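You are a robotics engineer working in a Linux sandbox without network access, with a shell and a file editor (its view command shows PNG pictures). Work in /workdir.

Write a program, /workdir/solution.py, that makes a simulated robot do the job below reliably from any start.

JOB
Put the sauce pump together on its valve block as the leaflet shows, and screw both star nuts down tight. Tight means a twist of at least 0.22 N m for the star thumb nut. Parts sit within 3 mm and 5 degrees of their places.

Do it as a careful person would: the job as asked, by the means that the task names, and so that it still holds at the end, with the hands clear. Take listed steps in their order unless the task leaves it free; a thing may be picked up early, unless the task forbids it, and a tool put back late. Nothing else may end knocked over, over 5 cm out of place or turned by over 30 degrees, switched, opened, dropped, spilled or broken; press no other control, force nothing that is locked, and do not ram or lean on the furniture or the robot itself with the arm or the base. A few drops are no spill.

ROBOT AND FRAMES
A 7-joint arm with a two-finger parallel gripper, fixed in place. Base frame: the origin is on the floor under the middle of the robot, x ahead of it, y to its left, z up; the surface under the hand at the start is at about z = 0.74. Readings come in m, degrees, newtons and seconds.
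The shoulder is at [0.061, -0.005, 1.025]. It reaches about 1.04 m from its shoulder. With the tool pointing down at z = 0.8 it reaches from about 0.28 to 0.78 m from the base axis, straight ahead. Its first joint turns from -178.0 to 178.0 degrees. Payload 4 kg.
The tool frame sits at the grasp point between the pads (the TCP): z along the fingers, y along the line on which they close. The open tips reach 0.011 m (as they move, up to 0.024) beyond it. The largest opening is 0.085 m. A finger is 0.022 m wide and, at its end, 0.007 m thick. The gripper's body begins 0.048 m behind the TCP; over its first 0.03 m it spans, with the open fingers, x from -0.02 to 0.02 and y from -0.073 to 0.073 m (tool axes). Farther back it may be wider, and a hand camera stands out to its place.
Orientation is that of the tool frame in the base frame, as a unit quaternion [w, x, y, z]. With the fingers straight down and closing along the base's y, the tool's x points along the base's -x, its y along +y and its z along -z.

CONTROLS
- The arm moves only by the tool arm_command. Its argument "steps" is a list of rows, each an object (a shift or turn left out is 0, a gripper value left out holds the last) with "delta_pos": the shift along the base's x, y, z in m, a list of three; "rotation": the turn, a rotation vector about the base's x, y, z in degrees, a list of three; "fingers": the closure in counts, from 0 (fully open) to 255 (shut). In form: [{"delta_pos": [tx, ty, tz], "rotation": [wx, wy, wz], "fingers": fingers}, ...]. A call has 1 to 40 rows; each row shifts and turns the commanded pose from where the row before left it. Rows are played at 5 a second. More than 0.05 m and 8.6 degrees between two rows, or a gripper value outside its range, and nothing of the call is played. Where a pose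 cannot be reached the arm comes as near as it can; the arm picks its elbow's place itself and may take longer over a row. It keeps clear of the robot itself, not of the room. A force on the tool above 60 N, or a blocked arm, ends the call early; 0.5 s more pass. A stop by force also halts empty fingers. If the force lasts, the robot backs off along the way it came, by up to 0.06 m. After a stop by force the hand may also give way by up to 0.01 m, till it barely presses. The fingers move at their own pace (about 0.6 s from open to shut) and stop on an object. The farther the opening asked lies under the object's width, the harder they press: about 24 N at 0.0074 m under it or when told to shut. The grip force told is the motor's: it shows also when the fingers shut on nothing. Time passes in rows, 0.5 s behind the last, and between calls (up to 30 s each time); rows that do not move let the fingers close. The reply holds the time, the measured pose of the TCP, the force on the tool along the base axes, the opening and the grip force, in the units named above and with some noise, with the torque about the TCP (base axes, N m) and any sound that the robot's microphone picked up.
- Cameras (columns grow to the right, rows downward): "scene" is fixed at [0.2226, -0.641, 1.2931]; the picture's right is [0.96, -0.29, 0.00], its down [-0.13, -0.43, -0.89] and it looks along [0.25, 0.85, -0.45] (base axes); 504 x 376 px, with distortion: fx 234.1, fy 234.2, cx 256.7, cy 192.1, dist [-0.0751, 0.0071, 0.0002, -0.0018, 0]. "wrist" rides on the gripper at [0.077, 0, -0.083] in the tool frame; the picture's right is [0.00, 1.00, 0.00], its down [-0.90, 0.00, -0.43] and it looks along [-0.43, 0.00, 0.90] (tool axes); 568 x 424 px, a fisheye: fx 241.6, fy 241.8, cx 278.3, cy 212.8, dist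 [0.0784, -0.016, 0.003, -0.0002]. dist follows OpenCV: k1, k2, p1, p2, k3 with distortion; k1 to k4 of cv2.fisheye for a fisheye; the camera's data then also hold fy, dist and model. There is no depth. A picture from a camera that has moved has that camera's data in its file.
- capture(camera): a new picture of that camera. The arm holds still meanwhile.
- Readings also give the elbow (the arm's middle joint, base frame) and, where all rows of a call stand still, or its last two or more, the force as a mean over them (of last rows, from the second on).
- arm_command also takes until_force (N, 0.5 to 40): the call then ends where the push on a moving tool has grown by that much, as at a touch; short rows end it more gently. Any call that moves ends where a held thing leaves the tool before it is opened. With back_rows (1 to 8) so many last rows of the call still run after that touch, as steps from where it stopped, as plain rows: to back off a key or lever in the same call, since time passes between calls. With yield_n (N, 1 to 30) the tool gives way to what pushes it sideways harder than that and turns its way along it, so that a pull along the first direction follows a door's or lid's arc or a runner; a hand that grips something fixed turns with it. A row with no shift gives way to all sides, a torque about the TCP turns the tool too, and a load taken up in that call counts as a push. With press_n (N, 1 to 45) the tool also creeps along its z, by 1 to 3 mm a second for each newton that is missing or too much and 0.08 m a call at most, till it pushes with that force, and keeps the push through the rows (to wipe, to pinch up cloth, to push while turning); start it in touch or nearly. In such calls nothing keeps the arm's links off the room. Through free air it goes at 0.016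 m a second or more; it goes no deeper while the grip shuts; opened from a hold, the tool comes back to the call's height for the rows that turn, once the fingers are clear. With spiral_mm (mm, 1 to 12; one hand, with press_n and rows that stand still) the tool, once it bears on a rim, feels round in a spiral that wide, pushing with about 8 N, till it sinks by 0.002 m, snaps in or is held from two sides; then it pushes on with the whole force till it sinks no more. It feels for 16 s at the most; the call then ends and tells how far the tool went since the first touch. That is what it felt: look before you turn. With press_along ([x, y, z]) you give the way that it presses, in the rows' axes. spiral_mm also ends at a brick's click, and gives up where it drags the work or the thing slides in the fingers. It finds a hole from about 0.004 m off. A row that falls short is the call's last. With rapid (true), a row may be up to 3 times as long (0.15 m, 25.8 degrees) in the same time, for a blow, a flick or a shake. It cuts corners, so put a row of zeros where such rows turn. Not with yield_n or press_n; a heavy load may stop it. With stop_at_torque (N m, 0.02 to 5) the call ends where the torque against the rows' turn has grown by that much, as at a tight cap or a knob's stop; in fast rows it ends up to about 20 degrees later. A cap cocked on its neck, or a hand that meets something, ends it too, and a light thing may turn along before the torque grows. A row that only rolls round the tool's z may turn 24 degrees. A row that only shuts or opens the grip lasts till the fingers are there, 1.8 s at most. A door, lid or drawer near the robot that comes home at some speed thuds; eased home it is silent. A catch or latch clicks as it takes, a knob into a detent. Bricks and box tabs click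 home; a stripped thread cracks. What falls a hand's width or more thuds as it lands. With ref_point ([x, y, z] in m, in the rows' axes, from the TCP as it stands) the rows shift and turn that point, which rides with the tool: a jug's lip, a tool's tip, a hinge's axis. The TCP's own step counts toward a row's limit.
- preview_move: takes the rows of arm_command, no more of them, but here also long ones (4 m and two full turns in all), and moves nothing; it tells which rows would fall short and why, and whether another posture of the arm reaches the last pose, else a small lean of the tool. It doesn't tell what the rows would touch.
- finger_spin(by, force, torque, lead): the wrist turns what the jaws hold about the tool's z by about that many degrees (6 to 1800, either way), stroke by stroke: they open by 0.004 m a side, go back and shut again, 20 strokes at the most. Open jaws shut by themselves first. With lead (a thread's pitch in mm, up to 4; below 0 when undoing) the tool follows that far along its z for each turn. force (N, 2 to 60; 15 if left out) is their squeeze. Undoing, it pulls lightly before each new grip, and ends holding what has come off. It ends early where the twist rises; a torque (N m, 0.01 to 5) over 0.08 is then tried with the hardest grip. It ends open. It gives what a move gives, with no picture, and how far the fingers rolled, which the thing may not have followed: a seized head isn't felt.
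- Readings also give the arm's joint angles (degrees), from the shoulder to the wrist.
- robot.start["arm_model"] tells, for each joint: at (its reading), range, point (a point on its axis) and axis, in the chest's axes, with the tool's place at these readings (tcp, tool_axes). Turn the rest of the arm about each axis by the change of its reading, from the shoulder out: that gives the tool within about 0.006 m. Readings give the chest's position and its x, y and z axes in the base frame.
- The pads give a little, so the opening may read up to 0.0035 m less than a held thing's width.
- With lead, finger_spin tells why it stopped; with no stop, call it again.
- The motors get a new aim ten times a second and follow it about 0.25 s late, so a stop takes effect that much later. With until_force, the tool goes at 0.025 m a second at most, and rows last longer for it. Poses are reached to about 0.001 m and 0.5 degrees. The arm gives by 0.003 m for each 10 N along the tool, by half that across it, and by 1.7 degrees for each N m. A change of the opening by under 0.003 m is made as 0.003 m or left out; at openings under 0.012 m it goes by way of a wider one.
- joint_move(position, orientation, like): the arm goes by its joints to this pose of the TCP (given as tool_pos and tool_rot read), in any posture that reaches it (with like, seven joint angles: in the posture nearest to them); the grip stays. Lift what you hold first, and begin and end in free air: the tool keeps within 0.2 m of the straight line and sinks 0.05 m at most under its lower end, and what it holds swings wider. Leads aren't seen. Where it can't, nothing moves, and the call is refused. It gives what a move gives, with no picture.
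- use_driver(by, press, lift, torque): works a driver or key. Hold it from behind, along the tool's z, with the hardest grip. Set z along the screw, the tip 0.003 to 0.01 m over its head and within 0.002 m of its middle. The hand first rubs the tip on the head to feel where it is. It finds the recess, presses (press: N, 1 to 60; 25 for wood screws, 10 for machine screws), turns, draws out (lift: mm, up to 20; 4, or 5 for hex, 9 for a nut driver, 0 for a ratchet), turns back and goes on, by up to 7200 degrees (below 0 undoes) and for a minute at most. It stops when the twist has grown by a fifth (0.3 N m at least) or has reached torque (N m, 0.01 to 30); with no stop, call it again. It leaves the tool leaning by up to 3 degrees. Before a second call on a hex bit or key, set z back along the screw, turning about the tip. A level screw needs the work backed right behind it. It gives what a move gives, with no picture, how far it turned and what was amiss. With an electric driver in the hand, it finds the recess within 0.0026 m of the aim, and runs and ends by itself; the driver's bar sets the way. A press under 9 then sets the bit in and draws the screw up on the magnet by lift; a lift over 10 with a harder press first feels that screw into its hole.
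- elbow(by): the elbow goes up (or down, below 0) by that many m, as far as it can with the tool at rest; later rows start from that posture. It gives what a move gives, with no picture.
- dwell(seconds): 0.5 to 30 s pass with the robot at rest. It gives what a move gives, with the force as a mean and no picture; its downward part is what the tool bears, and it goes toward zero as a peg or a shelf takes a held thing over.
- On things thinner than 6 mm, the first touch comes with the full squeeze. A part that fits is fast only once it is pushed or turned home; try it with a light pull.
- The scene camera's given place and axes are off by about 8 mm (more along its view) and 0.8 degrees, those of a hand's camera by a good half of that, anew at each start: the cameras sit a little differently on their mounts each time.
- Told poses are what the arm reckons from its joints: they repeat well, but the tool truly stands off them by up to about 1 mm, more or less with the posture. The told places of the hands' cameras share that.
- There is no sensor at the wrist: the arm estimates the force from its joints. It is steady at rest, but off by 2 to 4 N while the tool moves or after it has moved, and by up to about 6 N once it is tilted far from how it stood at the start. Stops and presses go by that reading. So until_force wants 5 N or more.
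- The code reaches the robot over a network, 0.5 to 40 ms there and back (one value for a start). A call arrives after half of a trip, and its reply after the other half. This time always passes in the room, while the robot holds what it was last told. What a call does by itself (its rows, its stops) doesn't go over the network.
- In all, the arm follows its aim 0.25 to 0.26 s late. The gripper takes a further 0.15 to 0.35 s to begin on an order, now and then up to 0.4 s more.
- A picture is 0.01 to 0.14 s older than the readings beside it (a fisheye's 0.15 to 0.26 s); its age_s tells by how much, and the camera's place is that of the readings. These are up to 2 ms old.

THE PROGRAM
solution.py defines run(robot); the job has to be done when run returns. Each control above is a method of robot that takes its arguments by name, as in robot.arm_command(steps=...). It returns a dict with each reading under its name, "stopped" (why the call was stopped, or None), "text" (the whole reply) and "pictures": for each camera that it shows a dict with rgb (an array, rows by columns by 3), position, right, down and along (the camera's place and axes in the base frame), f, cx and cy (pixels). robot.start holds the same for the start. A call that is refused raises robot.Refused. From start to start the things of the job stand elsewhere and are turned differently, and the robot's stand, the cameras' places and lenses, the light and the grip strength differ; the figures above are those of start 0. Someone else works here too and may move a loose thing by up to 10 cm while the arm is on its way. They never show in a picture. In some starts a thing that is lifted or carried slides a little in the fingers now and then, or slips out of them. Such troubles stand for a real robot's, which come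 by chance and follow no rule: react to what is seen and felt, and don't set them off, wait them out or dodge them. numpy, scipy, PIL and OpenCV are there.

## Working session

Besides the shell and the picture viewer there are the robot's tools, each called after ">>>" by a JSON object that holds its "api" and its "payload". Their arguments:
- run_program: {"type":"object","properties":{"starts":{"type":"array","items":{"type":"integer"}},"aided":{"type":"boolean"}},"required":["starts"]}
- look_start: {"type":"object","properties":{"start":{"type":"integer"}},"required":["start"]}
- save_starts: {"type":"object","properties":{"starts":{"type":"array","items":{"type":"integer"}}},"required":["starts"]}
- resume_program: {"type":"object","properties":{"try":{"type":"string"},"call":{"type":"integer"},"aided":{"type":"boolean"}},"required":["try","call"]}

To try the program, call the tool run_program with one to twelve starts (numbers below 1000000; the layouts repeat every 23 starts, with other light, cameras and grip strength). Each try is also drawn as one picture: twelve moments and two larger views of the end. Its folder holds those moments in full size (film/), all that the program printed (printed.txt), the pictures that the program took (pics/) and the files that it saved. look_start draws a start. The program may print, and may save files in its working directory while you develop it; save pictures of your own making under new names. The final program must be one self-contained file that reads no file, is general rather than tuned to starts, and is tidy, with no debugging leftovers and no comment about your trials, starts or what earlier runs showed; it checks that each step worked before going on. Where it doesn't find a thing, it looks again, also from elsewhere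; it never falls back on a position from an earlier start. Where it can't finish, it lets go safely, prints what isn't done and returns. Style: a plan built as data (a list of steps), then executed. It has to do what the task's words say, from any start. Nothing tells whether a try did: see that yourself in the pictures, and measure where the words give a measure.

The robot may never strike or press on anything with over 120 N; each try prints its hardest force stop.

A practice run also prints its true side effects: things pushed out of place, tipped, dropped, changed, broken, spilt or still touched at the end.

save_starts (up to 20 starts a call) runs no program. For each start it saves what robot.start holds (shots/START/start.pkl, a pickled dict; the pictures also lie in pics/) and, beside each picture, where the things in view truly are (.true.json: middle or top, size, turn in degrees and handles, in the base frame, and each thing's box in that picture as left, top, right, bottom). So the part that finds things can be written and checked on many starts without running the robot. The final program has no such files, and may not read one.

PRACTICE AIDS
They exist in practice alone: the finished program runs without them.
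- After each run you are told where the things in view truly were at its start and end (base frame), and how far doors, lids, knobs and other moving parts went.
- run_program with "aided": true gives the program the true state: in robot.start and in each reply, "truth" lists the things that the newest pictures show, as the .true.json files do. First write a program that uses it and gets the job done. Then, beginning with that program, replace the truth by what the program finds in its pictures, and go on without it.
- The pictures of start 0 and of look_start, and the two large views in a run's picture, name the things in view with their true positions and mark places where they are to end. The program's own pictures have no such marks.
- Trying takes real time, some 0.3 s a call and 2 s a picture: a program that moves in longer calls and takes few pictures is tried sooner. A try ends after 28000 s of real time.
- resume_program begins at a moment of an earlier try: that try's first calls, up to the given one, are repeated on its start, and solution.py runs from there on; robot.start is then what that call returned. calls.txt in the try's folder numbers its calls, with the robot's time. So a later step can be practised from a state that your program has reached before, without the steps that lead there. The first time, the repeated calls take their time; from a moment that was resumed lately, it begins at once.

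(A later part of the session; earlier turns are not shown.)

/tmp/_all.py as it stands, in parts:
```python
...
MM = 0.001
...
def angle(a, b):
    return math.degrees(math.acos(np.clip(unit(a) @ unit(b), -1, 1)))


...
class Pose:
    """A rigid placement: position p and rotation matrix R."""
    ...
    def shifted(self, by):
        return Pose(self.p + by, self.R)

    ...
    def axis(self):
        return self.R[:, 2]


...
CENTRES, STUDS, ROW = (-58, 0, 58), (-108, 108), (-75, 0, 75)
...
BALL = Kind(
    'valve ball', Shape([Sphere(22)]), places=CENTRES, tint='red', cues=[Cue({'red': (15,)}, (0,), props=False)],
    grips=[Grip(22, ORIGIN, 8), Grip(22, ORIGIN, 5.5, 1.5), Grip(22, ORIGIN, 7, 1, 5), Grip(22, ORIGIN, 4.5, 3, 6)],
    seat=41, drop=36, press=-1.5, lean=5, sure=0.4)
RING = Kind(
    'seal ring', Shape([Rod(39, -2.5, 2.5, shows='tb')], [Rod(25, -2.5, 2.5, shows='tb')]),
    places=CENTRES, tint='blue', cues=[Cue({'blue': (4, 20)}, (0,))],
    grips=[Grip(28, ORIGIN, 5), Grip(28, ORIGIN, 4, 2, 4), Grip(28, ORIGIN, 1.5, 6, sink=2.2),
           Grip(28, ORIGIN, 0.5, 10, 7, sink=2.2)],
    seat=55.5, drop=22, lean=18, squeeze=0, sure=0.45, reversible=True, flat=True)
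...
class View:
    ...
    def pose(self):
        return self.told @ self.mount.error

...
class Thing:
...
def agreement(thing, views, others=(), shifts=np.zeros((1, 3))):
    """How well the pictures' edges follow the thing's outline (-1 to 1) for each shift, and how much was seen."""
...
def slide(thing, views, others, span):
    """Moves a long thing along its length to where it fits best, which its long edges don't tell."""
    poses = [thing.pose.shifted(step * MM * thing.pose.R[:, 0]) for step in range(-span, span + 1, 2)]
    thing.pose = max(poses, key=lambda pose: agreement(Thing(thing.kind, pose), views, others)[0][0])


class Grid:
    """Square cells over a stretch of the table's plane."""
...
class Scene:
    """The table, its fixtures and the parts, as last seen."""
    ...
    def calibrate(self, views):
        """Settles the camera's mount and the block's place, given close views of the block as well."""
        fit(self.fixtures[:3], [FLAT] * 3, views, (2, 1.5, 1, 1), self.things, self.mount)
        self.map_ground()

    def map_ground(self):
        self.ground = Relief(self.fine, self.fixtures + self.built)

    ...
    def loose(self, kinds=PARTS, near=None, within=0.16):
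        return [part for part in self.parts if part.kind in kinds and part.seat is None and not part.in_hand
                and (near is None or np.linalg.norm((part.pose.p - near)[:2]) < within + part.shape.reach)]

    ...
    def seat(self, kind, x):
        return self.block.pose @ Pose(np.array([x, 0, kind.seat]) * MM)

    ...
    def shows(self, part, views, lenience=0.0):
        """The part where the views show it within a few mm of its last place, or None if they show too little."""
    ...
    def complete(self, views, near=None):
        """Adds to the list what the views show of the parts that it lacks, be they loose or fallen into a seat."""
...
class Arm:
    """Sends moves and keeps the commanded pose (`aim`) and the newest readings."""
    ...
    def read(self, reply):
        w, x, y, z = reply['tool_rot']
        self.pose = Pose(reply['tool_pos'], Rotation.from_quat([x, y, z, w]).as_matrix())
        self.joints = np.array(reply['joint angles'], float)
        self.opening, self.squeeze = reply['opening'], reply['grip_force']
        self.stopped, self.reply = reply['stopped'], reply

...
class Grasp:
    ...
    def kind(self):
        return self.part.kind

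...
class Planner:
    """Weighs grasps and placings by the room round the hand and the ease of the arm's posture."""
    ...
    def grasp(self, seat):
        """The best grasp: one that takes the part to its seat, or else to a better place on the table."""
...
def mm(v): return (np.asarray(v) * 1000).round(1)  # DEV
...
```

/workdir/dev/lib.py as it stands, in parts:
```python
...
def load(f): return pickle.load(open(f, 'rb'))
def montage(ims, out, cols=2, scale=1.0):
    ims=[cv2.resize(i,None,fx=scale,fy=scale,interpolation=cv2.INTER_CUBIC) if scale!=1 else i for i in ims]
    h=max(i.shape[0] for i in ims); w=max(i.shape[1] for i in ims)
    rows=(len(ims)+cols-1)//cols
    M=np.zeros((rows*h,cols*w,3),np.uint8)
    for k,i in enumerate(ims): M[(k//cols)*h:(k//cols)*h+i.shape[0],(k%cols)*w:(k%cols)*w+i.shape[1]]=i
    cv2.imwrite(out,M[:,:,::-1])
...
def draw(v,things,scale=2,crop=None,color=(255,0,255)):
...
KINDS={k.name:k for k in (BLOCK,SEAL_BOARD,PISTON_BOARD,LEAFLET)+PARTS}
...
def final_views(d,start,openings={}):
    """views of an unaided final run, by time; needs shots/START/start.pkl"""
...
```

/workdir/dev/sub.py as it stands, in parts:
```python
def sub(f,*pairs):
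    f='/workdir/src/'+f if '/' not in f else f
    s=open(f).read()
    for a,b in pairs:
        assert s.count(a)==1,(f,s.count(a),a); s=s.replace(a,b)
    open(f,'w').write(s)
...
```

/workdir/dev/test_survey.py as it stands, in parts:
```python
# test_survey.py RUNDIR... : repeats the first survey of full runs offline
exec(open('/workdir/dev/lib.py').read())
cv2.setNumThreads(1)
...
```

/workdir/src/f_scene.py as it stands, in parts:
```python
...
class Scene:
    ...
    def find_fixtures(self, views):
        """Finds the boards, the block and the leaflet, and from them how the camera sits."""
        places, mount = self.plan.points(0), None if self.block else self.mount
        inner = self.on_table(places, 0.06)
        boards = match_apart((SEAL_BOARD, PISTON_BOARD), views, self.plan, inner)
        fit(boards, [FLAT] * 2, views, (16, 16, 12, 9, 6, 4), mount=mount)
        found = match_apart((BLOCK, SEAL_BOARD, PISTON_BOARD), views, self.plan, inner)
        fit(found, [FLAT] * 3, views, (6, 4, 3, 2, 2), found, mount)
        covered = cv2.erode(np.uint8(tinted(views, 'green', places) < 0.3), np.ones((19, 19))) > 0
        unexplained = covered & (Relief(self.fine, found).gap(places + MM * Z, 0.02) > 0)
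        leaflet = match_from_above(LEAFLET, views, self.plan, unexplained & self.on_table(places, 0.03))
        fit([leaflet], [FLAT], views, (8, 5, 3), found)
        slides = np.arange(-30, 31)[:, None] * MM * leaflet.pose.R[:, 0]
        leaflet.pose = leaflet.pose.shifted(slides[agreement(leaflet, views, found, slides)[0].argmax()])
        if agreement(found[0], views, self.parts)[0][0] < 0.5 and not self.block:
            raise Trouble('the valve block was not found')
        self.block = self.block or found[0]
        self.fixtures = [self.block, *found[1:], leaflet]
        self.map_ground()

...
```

```bash
cd /workdir && python3 - <<'E'
import sys; sys.path.insert(0,'/workdir/dev')
from sub import sub
sub('f_scene.py',
("""        slides = np.arange(-30, 31)[:, None] * MM * leaflet.pose.R[:, 0]
        leaflet.pose = leaflet.pose.shifted(slides[agreement(leaflet, views, found, slides)[0].argmax()])
""","""        slide(leaflet, views, found, 30)
"""))
E
(timeout 570 python3 dev/test_survey.py runs/029_start8[3-9] runs/025_start* runs/019_start4[6-9] > /tmp/s1.txt 2>&1 & timeout 570 python3 dev/test_survey.py runs/030_start9[0-6] runs/026_start* runs/020_start6[0-3] > /tmp/s2.txt 2>&1; wait); cut -c1-230 /tmp/s1.txt /tmp/s2.txt
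```

```text
029_start83 0.78 0.74 0.80 0.97 bar 0.89 bal 0.76 rin 0.84 cyl 0.74 nut 0.67 pis 0.71 24s 
029_start84 0.75 0.71 0.78 0.97 bar 0.88 bal 0.84 rin 0.82 cyl 0.65 nut 0.67 pis 0.61 19s 
029_start85 0.79 0.68 0.78 0.88 bar 0.91 bal 0.89 rin 0.82 cyl 0.67 nut 0.67 pis 0.59 27s 
029_start86 0.78 0.71 0.77 0.96 bar 0.89 bal 0.82 rin 0.79 cyl 0.74 nut 0.69 pis 0.64 15s 
029_start87 0.78 0.73 0.75 0.97 bar 0.88 bal 0.87 rin 0.82 cyl 0.72 nut 0.71 pis 0.69 18s 
029_start88 0.78 0.70 0.74 0.97 bar 0.91 bal 0.87 rin 0.81 cyl 0.66 nut 0.76 pis 0.53 28s 
029_start89 0.77 0.72 0.86 0.95 bar 0.92 bal 0.83 rin 0.84 cyl 0.77 nut 0.71 pis 0.74 15s 
025_start69 0.74 0.67 0.73 0.91 bar 0.89 bal 0.86 rin 0.81 cyl 0.68 nut 0.71 pis 0.76 16s 
025_start70 0.77 0.72 0.76 0.96 bar 0.88 bal 0.83 rin 0.84 cyl 0.62 nut 0.69 pis 0.49 32s 
025_start73 0.78 0.71 0.80 0.92 bar 0.92 bal 0.84 rin 0.81 cyl 0.74 nut 0.73 pis 0.54 23s 
     piston at [ 0.72  -0.171  0.801] err [ 1.4 -0.3  9.5] tilt 1 vs 0 score 0.54
025_start74 0.79 0.70 0.68 0.93 bar 0.90 bal 0.83 rin 0.79 cyl 0.67 nut 0.69 pis 0.74 16s 
025_start76 0.77 0.66 0.76 0.94 bar 0.92 bal 0.83 rin 0.78 cyl 0.57 nut 0.63 pis 0.60 30s 
025_start77 0.75 0.71 0.76 0.94 bar 0.87 bal 0.74 rin 0.81 cyl 0.70 nut 0.72 pis 0.55 29s 
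     pump cylinder at [0.751 0.5   0.775] err [4.3 0.5 0. ] tilt 0 vs 0 score 0.71
025_start81 0.79 0.73 0.85 0.94 bar 0.90 bal 0.91 rin 0.81 cyl 0.77 nut 0.46 pis 0.54 32s 
     piston at [ 0.497 -0.036  0.754] err [-0.5 -0.1 -3.8] tilt 92 vs 86 score 0.70
019_start46 0.77 0.68 0.72 0.95 bar 0.89 bal 0.86 rin 0.78 cyl 0.65 nut 0.70 pis 0.74 15s 
019_start47 0.81 0.75 0.76 0.96 bar 0.90 bal 0.85 rin 0.85 cyl 0.67 nut 0.69 pis 0.54 29s 
019_start48 0.78 0.70 0.80 0.94 bar 0.85 bal 0.87 rin 0.81 cyl 0.78 nut 0.70 pis 0.77 18s 
019_start49 0.80 0.74 0.75 0.94 bar 0.88 bal 0.72 rin 0.84 cyl 0.77 nut 0.62 pis 0.73 17s 
030_start90 0.76 0.74 0.75 0.97 bar 0.88 bal 0.83 rin 0.82 cyl 0.68 nut 0.59 pis 0.47 34s 
030_start91 0.76 0.68 0.81 0.97 bar 0.90 bal 0.84 rin 0.81 cyl 0.63 nut 0.53 pis 0.52 29s 
030_start92 0.72 0.65 0.72 0.89 bar 0.89 bal 0.88 rin 0.80 cyl 0.69 nut 0.71 pis 0.73 17s 
030_start93 0.80 0.75 0.75 0.96 bar 0.88 bal 0.84 rin 0.84 cyl 0.62 nut 0.69 pis 0.54 33s 
030_start94 0.79 0.73 0.81 0.94 bar 0.85 bal 0.87 rin 0.83 cyl 0.77 nut 0.70 pis 0.76 16s 
030_start95 0.78 0.72 0.73 0.95 bar 0.85 bal 0.69 rin 0.81 cyl 0.75 nut 0.62 pis 0.69 18s 
030_start96 0.76 0.69 0.81 0.96 bar 0.91 bal 0.84 rin 0.79 cyl 0.73 nut 0.73 pis 0.57 29s 
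026_start71 0.74 0.70 0.79 0.95 bar 0.86 bal 0.81 rin 0.77 cyl 0.73 nut 0.68 pis 0.72 15s 
026_start72 0.80 0.73 0.74 0.90 bar 0.87 bal 0.72 rin 0.84 cyl 0.76 nut 0.66 pis 0.71 15s 
026_start75 0.74 0.72 0.76 0.95 bar 0.90 bal 0.76 rin 0.78 cyl 0.70 nut 0.70 pis 0.58 25s 
026_start78 0.77 0.74 0.73 0.95 bar 0.90 bal 0.85 rin 0.82 cyl 0.68 nut 0.69 pis 0.59 29s 
026_start79 0.74 0.71 0.71 0.93 bar 0.89 bal 0.85 rin 0.81 cyl 0.73 nut 0.62 pis 0.54 27s 
026_start80 0.78 0.70 0.75 0.89 bar 0.88 bal 0.85 rin 0.78 cyl 0.72 nut 0.73 pis 0.63 15s 
026_start82 0.81 0.73 0.74 0.97 bar 0.82 bal 0.89 rin 0.85 cyl 0.68 nut 0.69 pis 0.54 32s 
     yoke bar at [ 0.809 -0.01   0.752] err [-0.5  1.6 -1. ] tilt 2 vs 9 score 0.82
020_start60 0.77 0.71 0.79 0.97 bar 0.87 bal 0.73 rin 0.84 cyl 0.73 nut 0.68 pis 0.73 21s 
020_start61 0.74 0.72 0.78 0.97 bar 0.88 bal 0.85 rin 0.84 cyl 0.67 nut 0.69 pis 0.61 18s 
020_start62 0.79 0.71 0.79 0.93 bar 0.92 bal 0.89 rin 0.82 cyl 0.66 nut 0.67 pis 0.53 27s 
020_start63 0.77 0.68 0.75 0.93 bar 0.88 bal 0.83 rin 0.79 cyl 0.73 nut 0.69 pis 0.58 25s 
```

```bash
cd /workdir && python3 dev/final.py | tail -2 && grep -n -E "DEV|note\(|truth|pickle|open\(|TODO" solution.py; cp solution.py dev/final_v3.py; md5sum solution.py; diff dev/final_v2.py solution.py
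```

```text
undefined set()
2048 lines
03a87b6040c92d06a440658dc1e5f138  solution.py
747a748,753
> def slide(thing, views, others, span):
>     """Moves a long thing along its length to where it fits best, which its long edges don't tell."""
>     poses = [thing.pose.shifted(step * MM * thing.pose.R[:, 0]) for step in range(-span, span + 1, 2)]
>     thing.pose = max(poses, key=lambda pose: agreement(Thing(thing.kind, pose), views, others)[0][0])
> 
> 
880,881c886
<         slides = np.arange(-30, 31)[:, None] * MM * leaflet.pose.R[:, 0]
<         leaflet.pose = leaflet.pose.shifted(slides[agreement(leaflet, views, found, slides)[0].argmax()])
---
>         slide(leaflet, views, found, 30)
936a942,945
>         if part.kind is YOKE and 0.25 < part.score < 0.8:
>             slide(part, views, others, 60)
>             fit([part], [LOOSE], views, reaches, others)
>             self.judge(part, views, others)
```

>>> {"api": "run_program", "payload": {"starts": [133,134,135,136,137,138,139], "aided": false}}

```text
start 133: the program ran to its end; ended at 884 s after 358 calls; force stops 0; side effects: none; picture: runs/051_start133/film.png
truly, at the start (base frame, m): valve ball middle [0.321, 0.282, 0.751], turned -121.0 degrees; seal ring middle [0.493, 0.445, 0.76], turned 90.0 degrees; pump cylinder middle [0.459, 0.139, 0.775], turned 52.0 degrees; piston middle [0.472, 0.032, 0.784], turned -89.0 degrees; valve ball middle [0.315, 0.12, 0.751], turned -66.0 degrees; seal ring middle [0.493, 0.37, 0.76], turned 90.0 degrees; pump cylinder middle [0.557, 0.328, 0.783], turned -139.0 degrees; piston middle [0.553, -0.406, 0.784], turned -6.0 degrees; valve ball middle [0.315, 0.398, 0.751], turned 70.0 degrees; seal ring middle [0.493, 0.295,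 0.76], turned 90.0 degrees; pump cylinder middle [0.524, 0.529, 0.775], turned -80.0 degrees; piston middle [0.405, -0.408, 0.784], turned -100.0 degrees; yoke bar middle [0.49, -0.23, 0.765], turned -90.0 degrees; star thumb nut middle [0.327, -0.075, 0.75], turned -157.0 degrees; star thumb nut middle [0.318, -0.161, 0.75], turned -126.0 degrees; piston drain board middle [0.505, -0.23, 0.75], turned -90.0 degrees
truly, at the end (base frame, m): pump cylinder middle [0.545, 0.071, 0.833], turned 51.0 degrees; piston middle [0.546, 0.129, 0.843], turned -74.0 degrees; pump cylinder middle [0.546, 0.013, 0.833], turned -169.0 degrees; piston middle [0.546, 0.012, 0.842], turned 37.0 degrees; pump cylinder middle [0.546, 0.129, 0.833], turned -108.0 degrees; piston middle [0.545, 0.071, 0.842], turned -41.0 degrees; yoke bar middle [0.545, 0.07, 0.875], turned -90.0 degrees; star thumb nut middle [0.545, 0.178, 0.892], turned -115.0 degrees; star thumb nut middle [0.545, -0.038, 0.892], turned 176.0 degrees; leaflet middle [0.813, 0.18, 0.873], turned -81.0 degrees; seal drain board middle [0.505, 0.37, 0.749], turned -90.0 degrees
The pump is put together and both nuts are tight.

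start 134: the program ran to its end; ended at 861 s after 342 calls; force stops 0; side effects: none; picture: runs/051_start134/film.png
truly, at the start (base frame, m): valve ball middle [0.575, 0.265, 0.751], turned -83.0 degrees; seal ring middle [0.503, 0.626, 0.76], turned 79.0 degrees; pump cylinder middle [0.302, 0.327, 0.775], turned -131.0 degrees; piston middle [0.425, -0.273, 0.784], turned -13.0 degrees; valve ball middle [0.611, 0.55, 0.759], turned -71.0 degrees; seal ring middle [0.489, 0.552, 0.76], turned 79.0 degrees; pump cylinder middle [0.287, 0.454, 0.775], turned -144.0 degrees; piston middle [0.358, -0.075, 0.792], turned 86.0 degrees; valve ball middle [0.553, 0.517, 0.759], turned 134.0 degrees; seal ring middle [0.476, 0.478, 0.76], turned 79.0 degrees; pump cylinder middle [0.388, 0.311, 0.775], turned 120.0 degrees; piston middle [0.59, 0.104, 0.784], turned 148.0 degrees; yoke bar middle [0.377, 0.035, 0.76], turned 166.0 degrees; star thumb nut middle [0.344, 0.249, 0.75], turned -167.0 degrees; star thumb nut middle [0.341, -0.178, 0.758], turned -88.0 degrees; piston drain board middle [0.446, -0.075, 0.75], turned -90.0 degrees
truly, at the end (base frame, m): pump cylinder middle [0.495, 0.279, 0.833], turned -161.0 degrees; piston middle [0.495, 0.163, 0.842], turned 47.0 degrees; pump cylinder middle [0.495, 0.163, 0.833], turned 170.0 degrees; piston middle [0.495, 0.28, 0.843], turned 131.0 degrees; pump cylinder middle [0.494, 0.221, 0.833], turned 105.0 degrees; piston middle [0.494, 0.221, 0.842], turned 164.0 degrees; yoke bar middle [0.495, 0.22, 0.875], turned 90.0 degrees; star thumb nut middle [0.495, 0.112, 0.892], turned 91.0 degrees; star thumb nut middle [0.495, 0.328, 0.892], turned 22.0 degrees; seal drain board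 middle [0.501, 0.55, 0.749], turned -101.0 degrees; leaflet middle [0.774, 0.136, 0.873], turned -93.0 degrees
The pump is put together and both nuts are tight.

start 135: the program ran to its end; ended at 862 s after 353 calls; force stops 0; side effects: none; picture: runs/051_start135/film.png
truly, at the start (base frame, m): valve ball middle [0.409, 0.441, 0.751], turned -125.0 degrees; seal ring middle [0.543, 0.545, 0.76], turned 90.0 degrees; pump cylinder middle [0.438, 0.245, 0.775], turned -147.0 degrees; piston middle [0.452, 0.101, 0.784], turned 171.0 degrees; valve ball middle [0.76, 0.606, 0.751], turned -38.0 degrees; seal ring middle [0.543, 0.47, 0.76], turned 90.0 degrees; pump cylinder middle [0.704, 0.205, 0.775], turned -27.0 degrees; piston middle [0.494, 0.153, 0.784], turned -82.0 degrees; seal ring middle [0.543, 0.395, 0.76], turned 90.0 degrees; pump cylinder middle [0.754, 0.295, 0.775], turned 35.0 degrees; piston middle [0.372, -0.077, 0.784], turned -128.0 degrees; yoke bar middle [0.73, -0.049, 0.747], turned -84.0 degrees; star thumb nut middle [0.73, -0.291, 0.75], turned 26.0 degrees; star thumb nut middle [0.389, 0.053, 0.75], turned -94.0 degrees
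truly, at the end (base frame, m): pump cylinder middle [0.595, 0.112, 0.833], turned -148.0 degrees; piston middle [0.595, 0.171, 0.842], turned 171.0 degrees; pump cylinder middle [0.595, 0.17, 0.833], turned -27.0 degrees; piston middle [0.596, 0.113, 0.842], turned -82.0 degrees; pump cylinder middle [0.595, 0.229, 0.833], turned 66.0 degrees; piston middle [0.595, 0.229, 0.843], turned -83.0 degrees; yoke bar middle [0.596, 0.17, 0.875], turned -90.0 degrees; star thumb nut middle [0.595, 0.278, 0.892], turned 128.0 degrees; star thumb nut middle [0.595, 0.062, 0.892], turned -178.0 degrees; seal drain board middle [0.555, 0.47, 0.749], turned -90.0 degrees; leaflet middle [0.911, 0.051, 0.873], turned -91.0 degrees
The pump is put together and both nuts are tight.

start 136: the program ran to its end; ended at 915 s after 386 calls; force stops 0; side effects: none; picture: runs/051_start136/film.png
truly, at the start (base frame, m): valve ball middle [0.459, 0.032, 0.751], turned -125.0 degrees; seal ring middle [0.52, 0.319, 0.76], turned 86.0 degrees; pump cylinder middle [0.571, 0.452, 0.775], turned 102.0 degrees; piston middle [0.67, -0.05, 0.784], turned 99.0 degrees; valve ball middle [0.786, 0.183, 0.751], turned 69.0 degrees; seal ring middle [0.515, 0.244, 0.76], turned 86.0 degrees; pump cylinder middle [0.688, 0.439, 0.775], turned -167.0 degrees; piston middle [0.528, -0.408, 0.792], turned 52.0 degrees; valve ball middle [0.412, 0.274, 0.759], turned 119.0 degrees; seal ring middle [0.51, 0.17, 0.76], turned 86.0 degrees; pump cylinder middle [0.389, 0.044, 0.775], turned -112.0 degrees; piston middle [0.542, -0.071, 0.784], turned -176.0 degrees; yoke bar middle [0.623, -0.409, 0.763], turned 84.0 degrees; star thumb nut middle [0.486, -0.042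, 0.75], turned -54.0 degrees; star thumb nut middle [0.735, -0.496, 0.758], turned 33.0 degrees; seal drain board middle [0.527, 0.244, 0.749], turned -94.0 degrees
truly, at the end (base frame, m): pump cylinder middle [0.595, -0.088, 0.833], turned 56.0 degrees; piston middle [0.594, -0.031, 0.842], turned 99.0 degrees; pump cylinder middle [0.595, 0.028, 0.833], turned 86.0 degrees; piston middle [0.595, -0.089, 0.842], turned 78.0 degrees; pump cylinder middle [0.595, -0.03, 0.833], turned -156.0 degrees; piston middle [0.594, 0.027, 0.843], turned -146.0 degrees; yoke bar middle [0.595, -0.03, 0.875], turned 90.0 degrees; star thumb nut middle [0.595, -0.138, 0.892], turned -135.0 degrees; star thumb nut middle [0.595, 0.078, 0.892], turned 3.0 degrees; seal drain board middle [0.527, 0.244, 0.749], turned -94.0 degrees; leaflet middle [0.91, -0.069, 0.873], turned -90.0 degrees
fit the star thumb nut at 108 mm along the block: the star thumb nut left the fingers
The pump is put together and both nuts are tight.

start 137: the program ran to its end; ended at 430 s after 241 calls; force stops 0; side effects: none; picture: runs/051_start137/film.png
truly, at the start (base frame, m): valve ball middle [0.502, 0.356, 0.751], turned -135.0 degrees; seal ring middle [0.543, 0.645, 0.76], turned 90.0 degrees; pump cylinder middle [0.408, 0.373, 0.775], turned -64.0 degrees; piston middle [0.63, -0.197, 0.784], turned 179.0 degrees; valve ball middle [0.542, 0.423, 0.751], turned -2.0 degrees; seal ring middle [0.543, 0.57, 0.76], turned 90.0 degrees; pump cylinder middle [0.508, 0.749, 0.775], turned -60.0 degrees; piston middle [0.395, -0.043, 0.784], turned -45.0 degrees; valve ball middle [0.735, 0.595, 0.751], turned -117.0 degrees; seal ring middle [0.543, 0.495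, 0.76], turned 90.0 degrees; pump cylinder middle [0.698, 0.192, 0.775], turned -14.0 degrees; piston middle [0.571, -0.028, 0.792], turned -110.0 degrees; yoke bar middle [0.486, 0.195, 0.752], turned -51.0 degrees; star thumb nut middle [0.526, -0.174, 0.755], turned -164.0 degrees; star thumb nut middle [0.488, -0.035, 0.758], turned -91.0 degrees; piston drain board middle [0.589, -0.01, 0.75], turned -84.0 degrees
truly, at the end (base frame, m): seal ring middle [0.565, 0.497, 0.757], turned 62.0 degrees; pump cylinder middle [0.408, 0.373, 0.775], turned -64.0 degrees; piston middle [0.63, -0.197, 0.784], turned 179.0 degrees; pump cylinder middle [0.508, 0.749, 0.775], turned -60.0 degrees; piston middle [0.395, -0.043, 0.784], turned -45.0 degrees; pump cylinder middle [0.698, 0.192, 0.775], turned -14.0 degrees; piston middle [0.571, -0.028, 0.792], turned -110.0 degrees; yoke bar middle [0.486, 0.195, 0.752], turned -51.0 degrees; star thumb nut middle [0.526, -0.174, 0.755], turned -164.0 degrees; star thumb nut middle [0.488, -0.035, 0.758], turned -91.0 degrees; seal drain board middle [0.555, 0.57, 0.749], turned -90.0 degrees
fit the seal ring at 58 mm along the block: the seal ring left the fingers
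fit the seal ring at 58 mm along the block: the fingers did not close on the seal ring
fit the seal ring at 58 mm along the block: the fingers did not close on the seal ring
fit the seal ring at 58 mm along the block: the fingers did not close on the seal ring
fit the seal ring at 58 mm along the block: the fingers did not close on the seal ring
fit the seal ring at 58 mm along the block: the seal ring did not stay in place
fit the seal ring at 58 mm along the block: the fingers did not close on the seal ring
fit the seal ring at 58 mm along the block: the fingers did not close on the seal ring
Not done: fit the seal ring at 58 mm along the block; fit the pump cylinder at -58 mm along the block; fit the pump cylinder at 0 mm along the block; fit the pump cylinder at 58 mm along the block; fit the piston at -58 mm along the block; fit the piston at 0 mm along the block; fit the piston at 58 mm along the block; fit the yoke bar at 0 mm along the block; fit the star thumb nut at -108 mm along the block; fit the star thumb nut at 108 mm along the block; screw down the nut at 108 mm; screw down the nut at -108 mm; tighten the nut at -108 mm; tighten the nut at 108 mm; tighten the nut at -108 mm; tighten the nut at 108 mm

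start 138: the program ran to its end; ended at 861 s after 339 calls; force stops 0; side effects: none; picture: runs/051_start138/film.png
truly, at the start (base frame, m): valve ball middle [0.419, 0.414, 0.751], turned 83.0 degrees; seal ring middle [0.621, 0.507, 0.76], turned 87.0 degrees; pump cylinder middle [0.429, 0.256, 0.775], turned -104.0 degrees; piston middle [0.481, 0.0, 0.784], turned 176.0 degrees; valve ball middle [0.494, 0.343, 0.759], turned 117.0 degrees; seal ring middle [0.616, 0.432, 0.76], turned 87.0 degrees; pump cylinder middle [0.515, 0.204, 0.775], turned -122.0 degrees; piston middle [0.531, 0.077, 0.784], turned -159.0 degrees; valve ball middle [0.757, 0.164, 0.751], turned 42.0 degrees; seal ring middle [0.612, 0.357, 0.76], turned 87.0 degrees; pump cylinder middle [0.746, 0.242, 0.775], turned 21.0 degrees; piston middle [0.813, -0.115, 0.784], turned -96.0 degrees; yoke bar middle [0.527, -0.19, 0.765], turned -88.0 degrees; star thumb nut middle [0.729, -0.055, 0.75], turned 40.0 degrees; star thumb nut middle [0.431, -0.32, 0.758], turned -137.0 degrees
truly, at the end (base frame, m): pump cylinder middle [0.646, 0.12, 0.833], turned -134.0 degrees; piston middle [0.646, 0.12, 0.842], turned -169.0 degrees; pump cylinder middle [0.646, 0.061, 0.833], turned -167.0 degrees; piston middle [0.646, 0.061, 0.842], turned -159.0 degrees; pump cylinder middle [0.645, 0.178, 0.833], turned -37.0 degrees; piston middle [0.645, 0.179, 0.842], turned -66.0 degrees; yoke bar middle [0.646, 0.12, 0.875], turned -90.0 degrees; star thumb nut middle [0.645, 0.228, 0.892], turned 70.0 degrees; star thumb nut middle [0.645, 0.012, 0.892], turned -164.0 degrees; seal drain board middle [0.628, 0.431, 0.749], turned -93.0 degrees; leaflet middle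 [0.965, 0.041, 0.873], turned -90.0 degrees
The pump is put together and both nuts are tight.

start 139: the program ran to its end; ended at 880 s after 344 calls; force stops 0; side effects: none; picture: runs/051_start139/film.png
truly, at the start (base frame, m): valve ball middle [0.393, 0.704, 0.751], turned -42.0 degrees; seal ring middle [0.211, 0.557, 0.76], turned 135.0 degrees; pump cylinder middle [0.329, 0.279, 0.775], turned -136.0 degrees; piston middle [0.472, 0.061, 0.784], turned -47.0 degrees; valve ball middle [0.162, 0.64, 0.751], turned -54.0 degrees; seal ring middle [0.264, 0.504, 0.76], turned 135.0 degrees; pump cylinder middle [0.261, 0.265, 0.775], turned 141.0 degrees; piston middle [0.44, 0.231, 0.784], turned -177.0 degrees; valve ball middle [0.083, 0.471, 0.751], turned -45.0 degrees; seal ring middle [0.317, 0.451, 0.76], turned 135.0 degrees; pump cylinder middle [0.436, 0.132, 0.775], turned 127.0 degrees; piston middle [0.825, 0.141, 0.792], turned 143.0 degrees; yoke bar middle [0.82, 0.002, 0.755], turned -170.0 degrees; star thumb nut middle [0.694, 0.207, 0.758], turned -124.0 degrees; star thumb nut middle [0.566, 0.007, 0.75], turned -13.0 degrees; seal drain board middle [0.272, 0.513, 0.749], turned -45.0 degrees
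truly, at the end (base frame, m): piston middle [0.513, 0.328, 0.842], turned -18.0 degrees; piston middle [0.554, 0.287, 0.842], turned 167.0 degrees; piston middle [0.472, 0.37, 0.842], turned 172.0 degrees; yoke bar middle [0.512, 0.329, 0.875], turned -45.0 degrees; star thumb nut middle [0.436, 0.405, 0.892], turned -90.0 degrees; star thumb nut middle [0.589, 0.252, 0.892], turned -60.0 degrees; seal drain board middle [0.272, 0.513, 0.749], turned -45.0 degrees; leaflet middle [0.65, 0.594, 0.873], turned -33.0 degrees
The pump is put together and both nuts are tight.
```

```bash
cd /workdir; python3 - <<'E'
import cv2,numpy as np,glob,json
d='runs/051_start137'
L=[l.split() for l in open(d+'/calls.txt')]
fs=sorted(glob.glob(d+'/pics/*_wrist.png')); caps=[l for l in L if l[3]=='capture']
fs=fs[-len(caps):]
sel=[(c,f) for c,f in zip(caps,fs) if float(c[1])>185][:24]
print([(c[0],c[1]) for c,f in zip(caps,fs) if float(c[1])>185])
ims=[]
for c,f in sel:
    im=cv2.imread(f)[60:380,130:430]; im=cv2.resize(im,None,fx=.85,fy=.85); cv2.putText(im,c[1],(4,16),0,.55,(0,0,255),2); ims.append(im)
cv2.imwrite('view/a.png',np.vstack([np.hstack(ims[k:k+6]) for k in range(0,24,6)]))
E
```

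```text
[('116', '189.2'), ('120', '194.2'), ('122', '196.0'), ('127', '208.1'), ('129', '212.3'), ('131', '216.5'), ('133', '221.4'), ('135', '223.4'), ('142', '234.8'), ('144', '238.8'), ('146', '242.8'), ('148', '247.7'), ('150', '249.7'), ('152', '253.1'), ('159', '266.0'), ('161', '270.0'), ('163', '274.0'), ('165', '279.3'), ('167', '281.6'), ('169', '288.8'), ('171', '295.0'), ('178', '306.9'), ('180', '310.9'), ('182', '314.9'), ('184', '320.9'), ('186', '322.9'), ('193', '335.3'), ('195', '339.3'), ('197', '343.3'), ('199', '347.4'), ('201', '349.3'), ('203', '353.4'), ('205', '356.9'), ('207', '364.0'), ('212', '378.5'), ('214', '382.5'), ('216', '386.5'), ('218', '391.5'), ('220', '393.8'), ('227', '405.7'), ('229', '409.7'), ('231', '413.7'), ('233', '418.9'), ('235', '421.2'), ('237', '424.4')]
```

View /workdir/view/a.png

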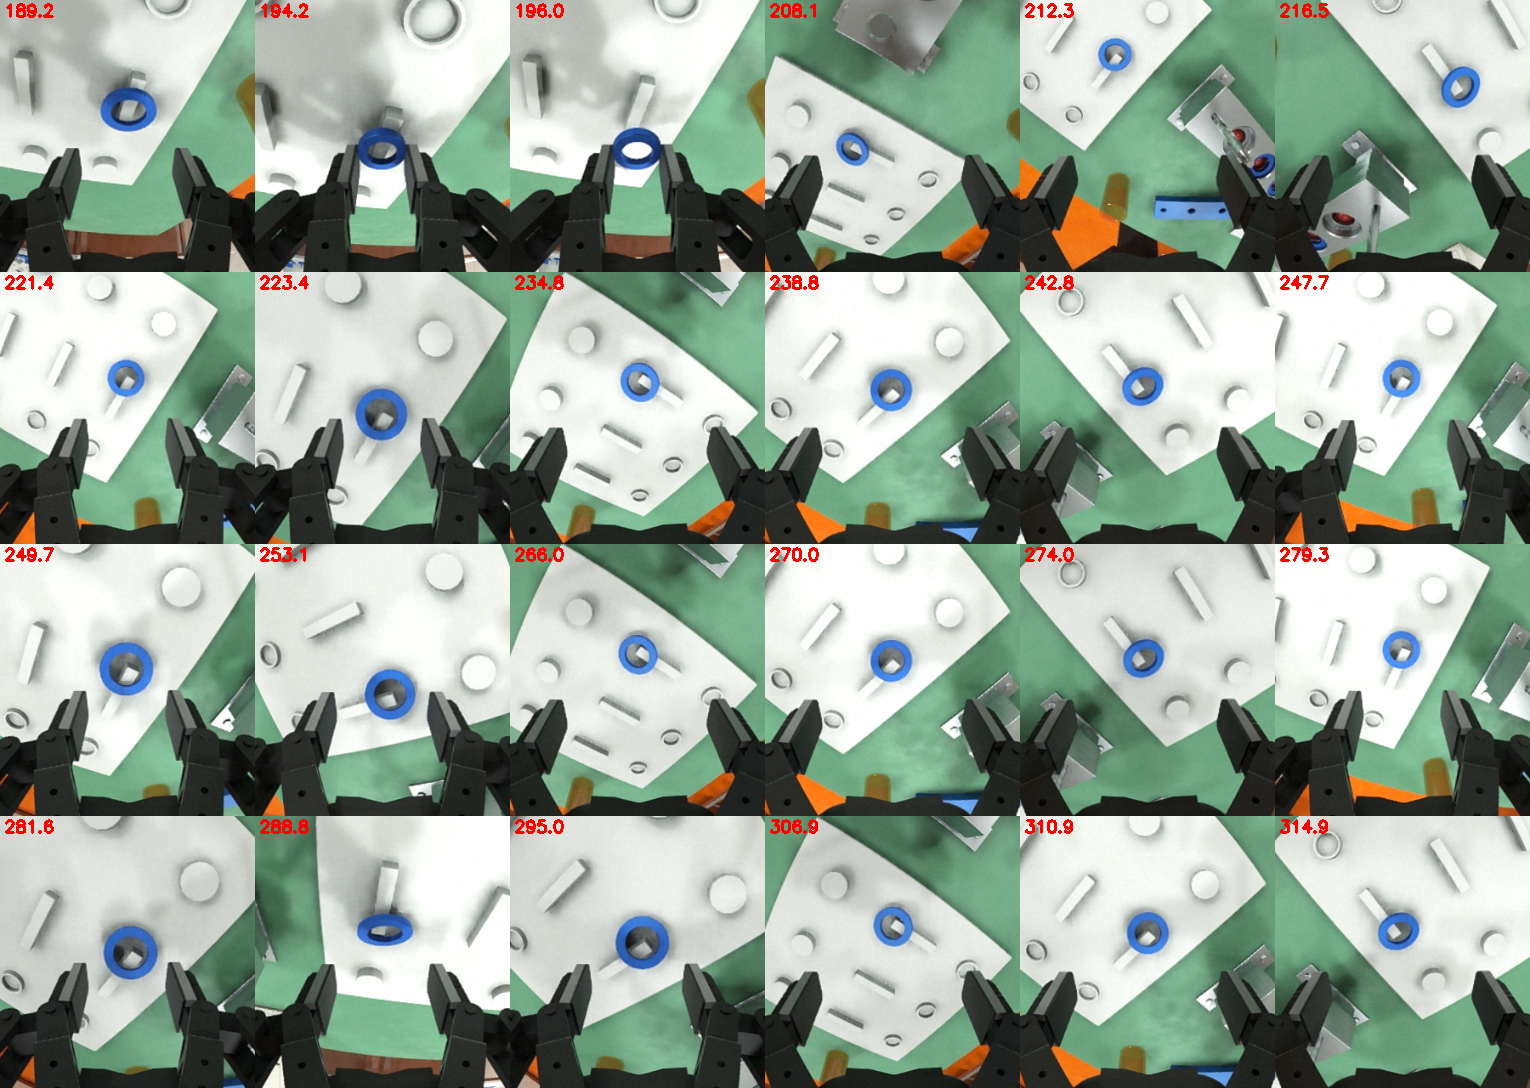

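>>> {"api": "save_starts", "payload": {"starts": [137]}}

```text
shots/137: start.pkl, pics/000_scene.true.json, pics/000_wrist.true.json
```

```bash
cd /workdir && sed -n '133,160p' runs/051_start137/calls.txt | tr '\n' ';'; cat > solution.py <<'E'
def run(robot):
    s=robot.start
    print({k:s[k] for k in ('tool_pos','tool_rot','ft_force','wrist_torque','opening','grip_force','stopped')})
    r=robot.capture(camera='wrist')
    for t in r.get('truth') or []:
        if 'ring' in t['name']: print(t)
    r=robot.arm_command(steps=[{}]*5); print(r['opening'],r['grip_force'])
    for k in range(3):
        r=robot.arm_command(steps=[{'delta_pos':[0,0,0.01]}]+[{}]); print(r['opening'],r['grip_force'],r['ft_force'],r['stopped'])
        r=robot.capture(camera='wrist')
        for t in r.get('truth') or []:
            if 'ring' in t['name']: print(t['centre'],t.get('tilt'))
E
```

```text
133 221.4 s capture;134 223.3 s arm_command;135 223.4 s capture;136 224.8 s arm_command;137 227.0 s arm_command;138 228.1 s arm_command;139 229.3 s arm_command;140 231.2 s arm_command;141 234.8 s arm_command;142 234.8 s capture;143 238.8 s arm_command;144 238.8 s capture;145 242.8 s arm_command;146 242.8 s capture;147 247.7 s arm_command;148 247.7 s capture;149 249.7 s arm_command;150 249.7 s capture;151 253.1 s arm_command;152 253.1 s capture;153 254.4 s arm_command;154 256.6 s arm_command;155 257.9 s arm_command;156 259.1 s arm_command;157 261.0 s arm_command;158 266.0 s arm_command;159 266.0 s capture;160 270.0 s arm_command;
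```

>>> {"api": "resume_program", "payload": {"try": "051_start137", "call": 138, "aided": true}}

```text
start 137: the program ran to its end; ended at 233 s after 8 calls; force stops 0; side effects: none; picture: runs/053_start137/film.png
truly, at the start (base frame, m): valve ball middle [0.502, 0.356, 0.751], turned -135.0 degrees; seal ring middle [0.543, 0.645, 0.76], turned 90.0 degrees; pump cylinder middle [0.408, 0.373, 0.775], turned -64.0 degrees; piston middle [0.63, -0.197, 0.784], turned 179.0 degrees; valve ball middle [0.542, 0.423, 0.751], turned -2.0 degrees; seal ring middle [0.543, 0.57, 0.76], turned 90.0 degrees; pump cylinder middle [0.508, 0.749, 0.775], turned -60.0 degrees; piston middle [0.395, -0.043, 0.784], turned -45.0 degrees; valve ball middle [0.735, 0.595, 0.751], turned -117.0 degrees; seal ring middle [0.543, 0.495, 0.76], turned 90.0 degrees; pump cylinder middle [0.698, 0.192, 0.775], turned -14.0 degrees; piston middle [0.571, -0.028, 0.792], turned -110.0 degrees; yoke bar middle [0.486, 0.195, 0.752], turned -51.0 degrees; star thumb nut middle [0.526, -0.174, 0.755], turned -164.0 degrees; star thumb nut middle [0.488, -0.035, 0.758], turned -91.0 degrees; piston drain board middle [0.589, -0.01, 0.75], turned -84.0 degrees
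truly, at the end (base frame, m): seal ring middle [0.567, 0.494, 0.757], turned 62.0 degrees; pump cylinder middle [0.408, 0.373, 0.775], turned -64.0 degrees; piston middle [0.63, -0.197, 0.784], turned 179.0 degrees; seal ring middle [0.595, 0.27, 0.795], turned 70.0 degrees; pump cylinder middle [0.508, 0.749, 0.775], turned -60.0 degrees; piston middle [0.395, -0.043, 0.784], turned -45.0 degrees; seal ring middle [0.594, 0.211, 0.795], turned 48.0 degrees; pump cylinder middle [0.698, 0.192, 0.775], turned -14.0 degrees; piston middle [0.571, -0.028, 0.792], turned -110.0 degrees; yoke bar middle [0.486, 0.195, 0.752], turned -51.0 degrees; star thumb nut middle [0.526, -0.174, 0.755], turned -164.0 degrees; star thumb nut middle [0.488, -0.035, 0.758], turned -91.0 degrees; seal drain board middle [0.555, 0.57, 0.749], turned -90.0 degrees
{'tool_pos': [0.5647, 0.4991, 0.7801], 'tool_rot': [-0.018, 0.964, 0.256, 0.068], 'ft_force': [-1.3, -0.6, 2.1], 'wrist_torque': [-0.15, 0.08, -0.05], 'opening': 0.0379, 'grip_force': 29.8, 'stopped': None}
{'name': 'seal ring', 'centre': [0.566, 0.5, 0.757], 'size': [0.039, 0.039, 0.005], 'yaw': 66.0, 'tilt': 20, 'foot_top_z': [0.745, 0.769]}
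{'name': 'seal ring', 'centre': [0.595, 0.27, 0.795], 'size': [0.039, 0.039, 0.005], 'yaw': 70.0, 'tilt': 0, 'foot_top_z': [0.793, 0.798]}
{'name': 'seal ring', 'centre': [0.594, 0.211, 0.795], 'size': [0.039, 0.039, 0.005], 'yaw': 48.0, 'tilt': 0, 'foot_top_z': [0.793, 0.798]}
0.0379 29.5
0.0281 0.0 [-1.1, -1.2, 0.1] stopped in row 2: the held thing left the tool; the commanded pose is now the measured one
[0.567, 0.494, 0.757] 19
[0.595, 0.27, 0.795] 0
[0.594, 0.211, 0.795] 0
0.0281 0.1 [-1.7, 0.7, 0.0] None
[0.567, 0.494, 0.757] 19
[0.595, 0.27, 0.795] 0
[0.594, 0.211, 0.795] 0
0.0281 0.1 [-2.4, 0.0, -0.1] None
[0.567, 0.494, 0.757] 19
[0.595, 0.27, 0.795] 0
[0.594, 0.211, 0.795] 0
```

```bash
cd /workdir && cp dev/final_v3.py solution.py && cat >> dev/lib.py <<'E'
def final_scene(d,start,nsweep):
    st,mount,T,get=final_views(d,start); f='/workdir/dev/scenes/%d.pkl'%start
    if not os.path.exists(f):
        V=[get(t) for t in T[:nsweep]]; C=[get(t) for t in T[nsweep:nsweep+4]]
        sc=Scene(V,mount); sc.calibrate(V+C); sc.complete(V+C)
        pickle.dump(((mount.error.p,mount.error.R),sc.outline,[(t.kind.name,t.pose.p,t.pose.R) for t in sc.fixtures+sc.parts]),open(f,'wb'))
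    e,o,TT=load(f); mount.error=Pose(*e)
    sc=Scene.__new__(Scene); sc.mount=mount; sc.outline=o; TT=[Thing(KINDS[n],Pose(p,R),0.7) for n,p,R in TT]
    low,high=o.min(0),o.max(0); sc.plan,sc.fine=Grid(low-.03,high+.03,4*MM),Grid(low-.3,high+.3,2*MM)
    sc.block,sc.fixtures,sc.parts=TT[0],TT[:4],TT[4:]; sc.map_ground()
    class R0: start=st
    arm=Arm(R0); arm.mount=mount
    return sc,arm,T,get
def dd(p): return '%s axis %s tilt %.1f score %.2f'%(mm(p.pose.p),p.pose.axis.round(2),angle(p.pose.axis,Z),p.score)
E
cat > /tmp/t.py <<'E'
exec(open('/workdir/dev/lib.py').read())
print(final_views('runs/051_start137',137)[2][:20])
E
python3 /tmp/t.py
```

```text
[0.0, 5.0, 7.4, 9.7, 12.0, 14.3, 21.6, 23.9, 26.2, 33.6, 37.0, 40.2, 43.6, 71.7, 73.8, 79.3, 81.1, 84.3, 89.1, 92.4]
```

```bash
cd /workdir && cat > /tmp/t.py <<'E'
exec(open('/workdir/dev/lib.py').read())
sc,arm,T,get=final_scene('runs/051_start137',137,9)
sc.parts=[p for p in sc.parts if p.kind not in (BALL,RING)]+[Thing(BALL,sc.seat(BALL,x),.7,seat=x) for x in CENTRES]+[Thing(RING,sc.seat(RING,x),.7,seat=x) for x in CENTRES[:2]]; sc.map_ground()
W=[get(t) for t in (208.1,212.3,216.5)]
old=Scene.search
def s2(self,kind,cue,seed,views):
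    r=old(self,kind,cue,seed,views); print('  search',list(cue.tilts),seed,'->',dd(r)); return r
Scene.search=s2
sc.complete(W,W[1].tool.p); r=sc.loose([RING])[0]; print(dd(r)); ims=[draw(v,[r],3,(r.pose.p,(60,60))) for v in W]
for t in (221.4,223.4):
    g=Planner(arm,sc,r).grasp(sc.seat(RING,58)); print('   grasp',RING.grips.index(g.grip),round(g.cost,1),mm(g.tool.p),g.tool.R[:,1].round(2),round(angle(g.tool.axis,-Z)))
    v=get(t,0.057); f=sc.shows(r,[v],0.6); print(t,dd(f)); r.pose,r.views=f.pose,f.views; ims.append(draw(v,[r],3,(r.pose.p,(60,60))))
g=Planner(arm,sc,r).grasp(sc.seat(RING,58)); print('   grasp',RING.grips.index(g.grip),round(g.cost,1),mm(g.tool.p),g.tool.R[:,1].round(2),round(angle(g.tool.axis,-Z)))
montage(ims,'view/a.png',3,1)
E
python3 /tmp/t.py
```

```text
  search [0] [0.5635 0.5024 0.74  ] -> [565.8 500.3 760.5] axis [ 0. -0.  1.] tilt 0.0 score 0.83
[565.8 500.3 760.5] axis [ 0. -0.  1.] tilt 0.0 score 0.83
   grasp 0 3.7 [563.6 499.  779.2] [ 0.5  -0.87 -0.  ] 8
221.4 [565.6 500.3 760.5] axis [ 0. -0.  1.] tilt 0.0 score 0.92
   grasp 0 4.0 [565.6 500.3 779.3] [-0.26  0.97  0.  ] 0
223.4 [565.8 500.5 760.4] axis [0. 0. 1.] tilt 0.0 score 0.92
   grasp 0 3.7 [563.6 499.2 779.2] [ 0.5  -0.87  0.  ] 8
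```

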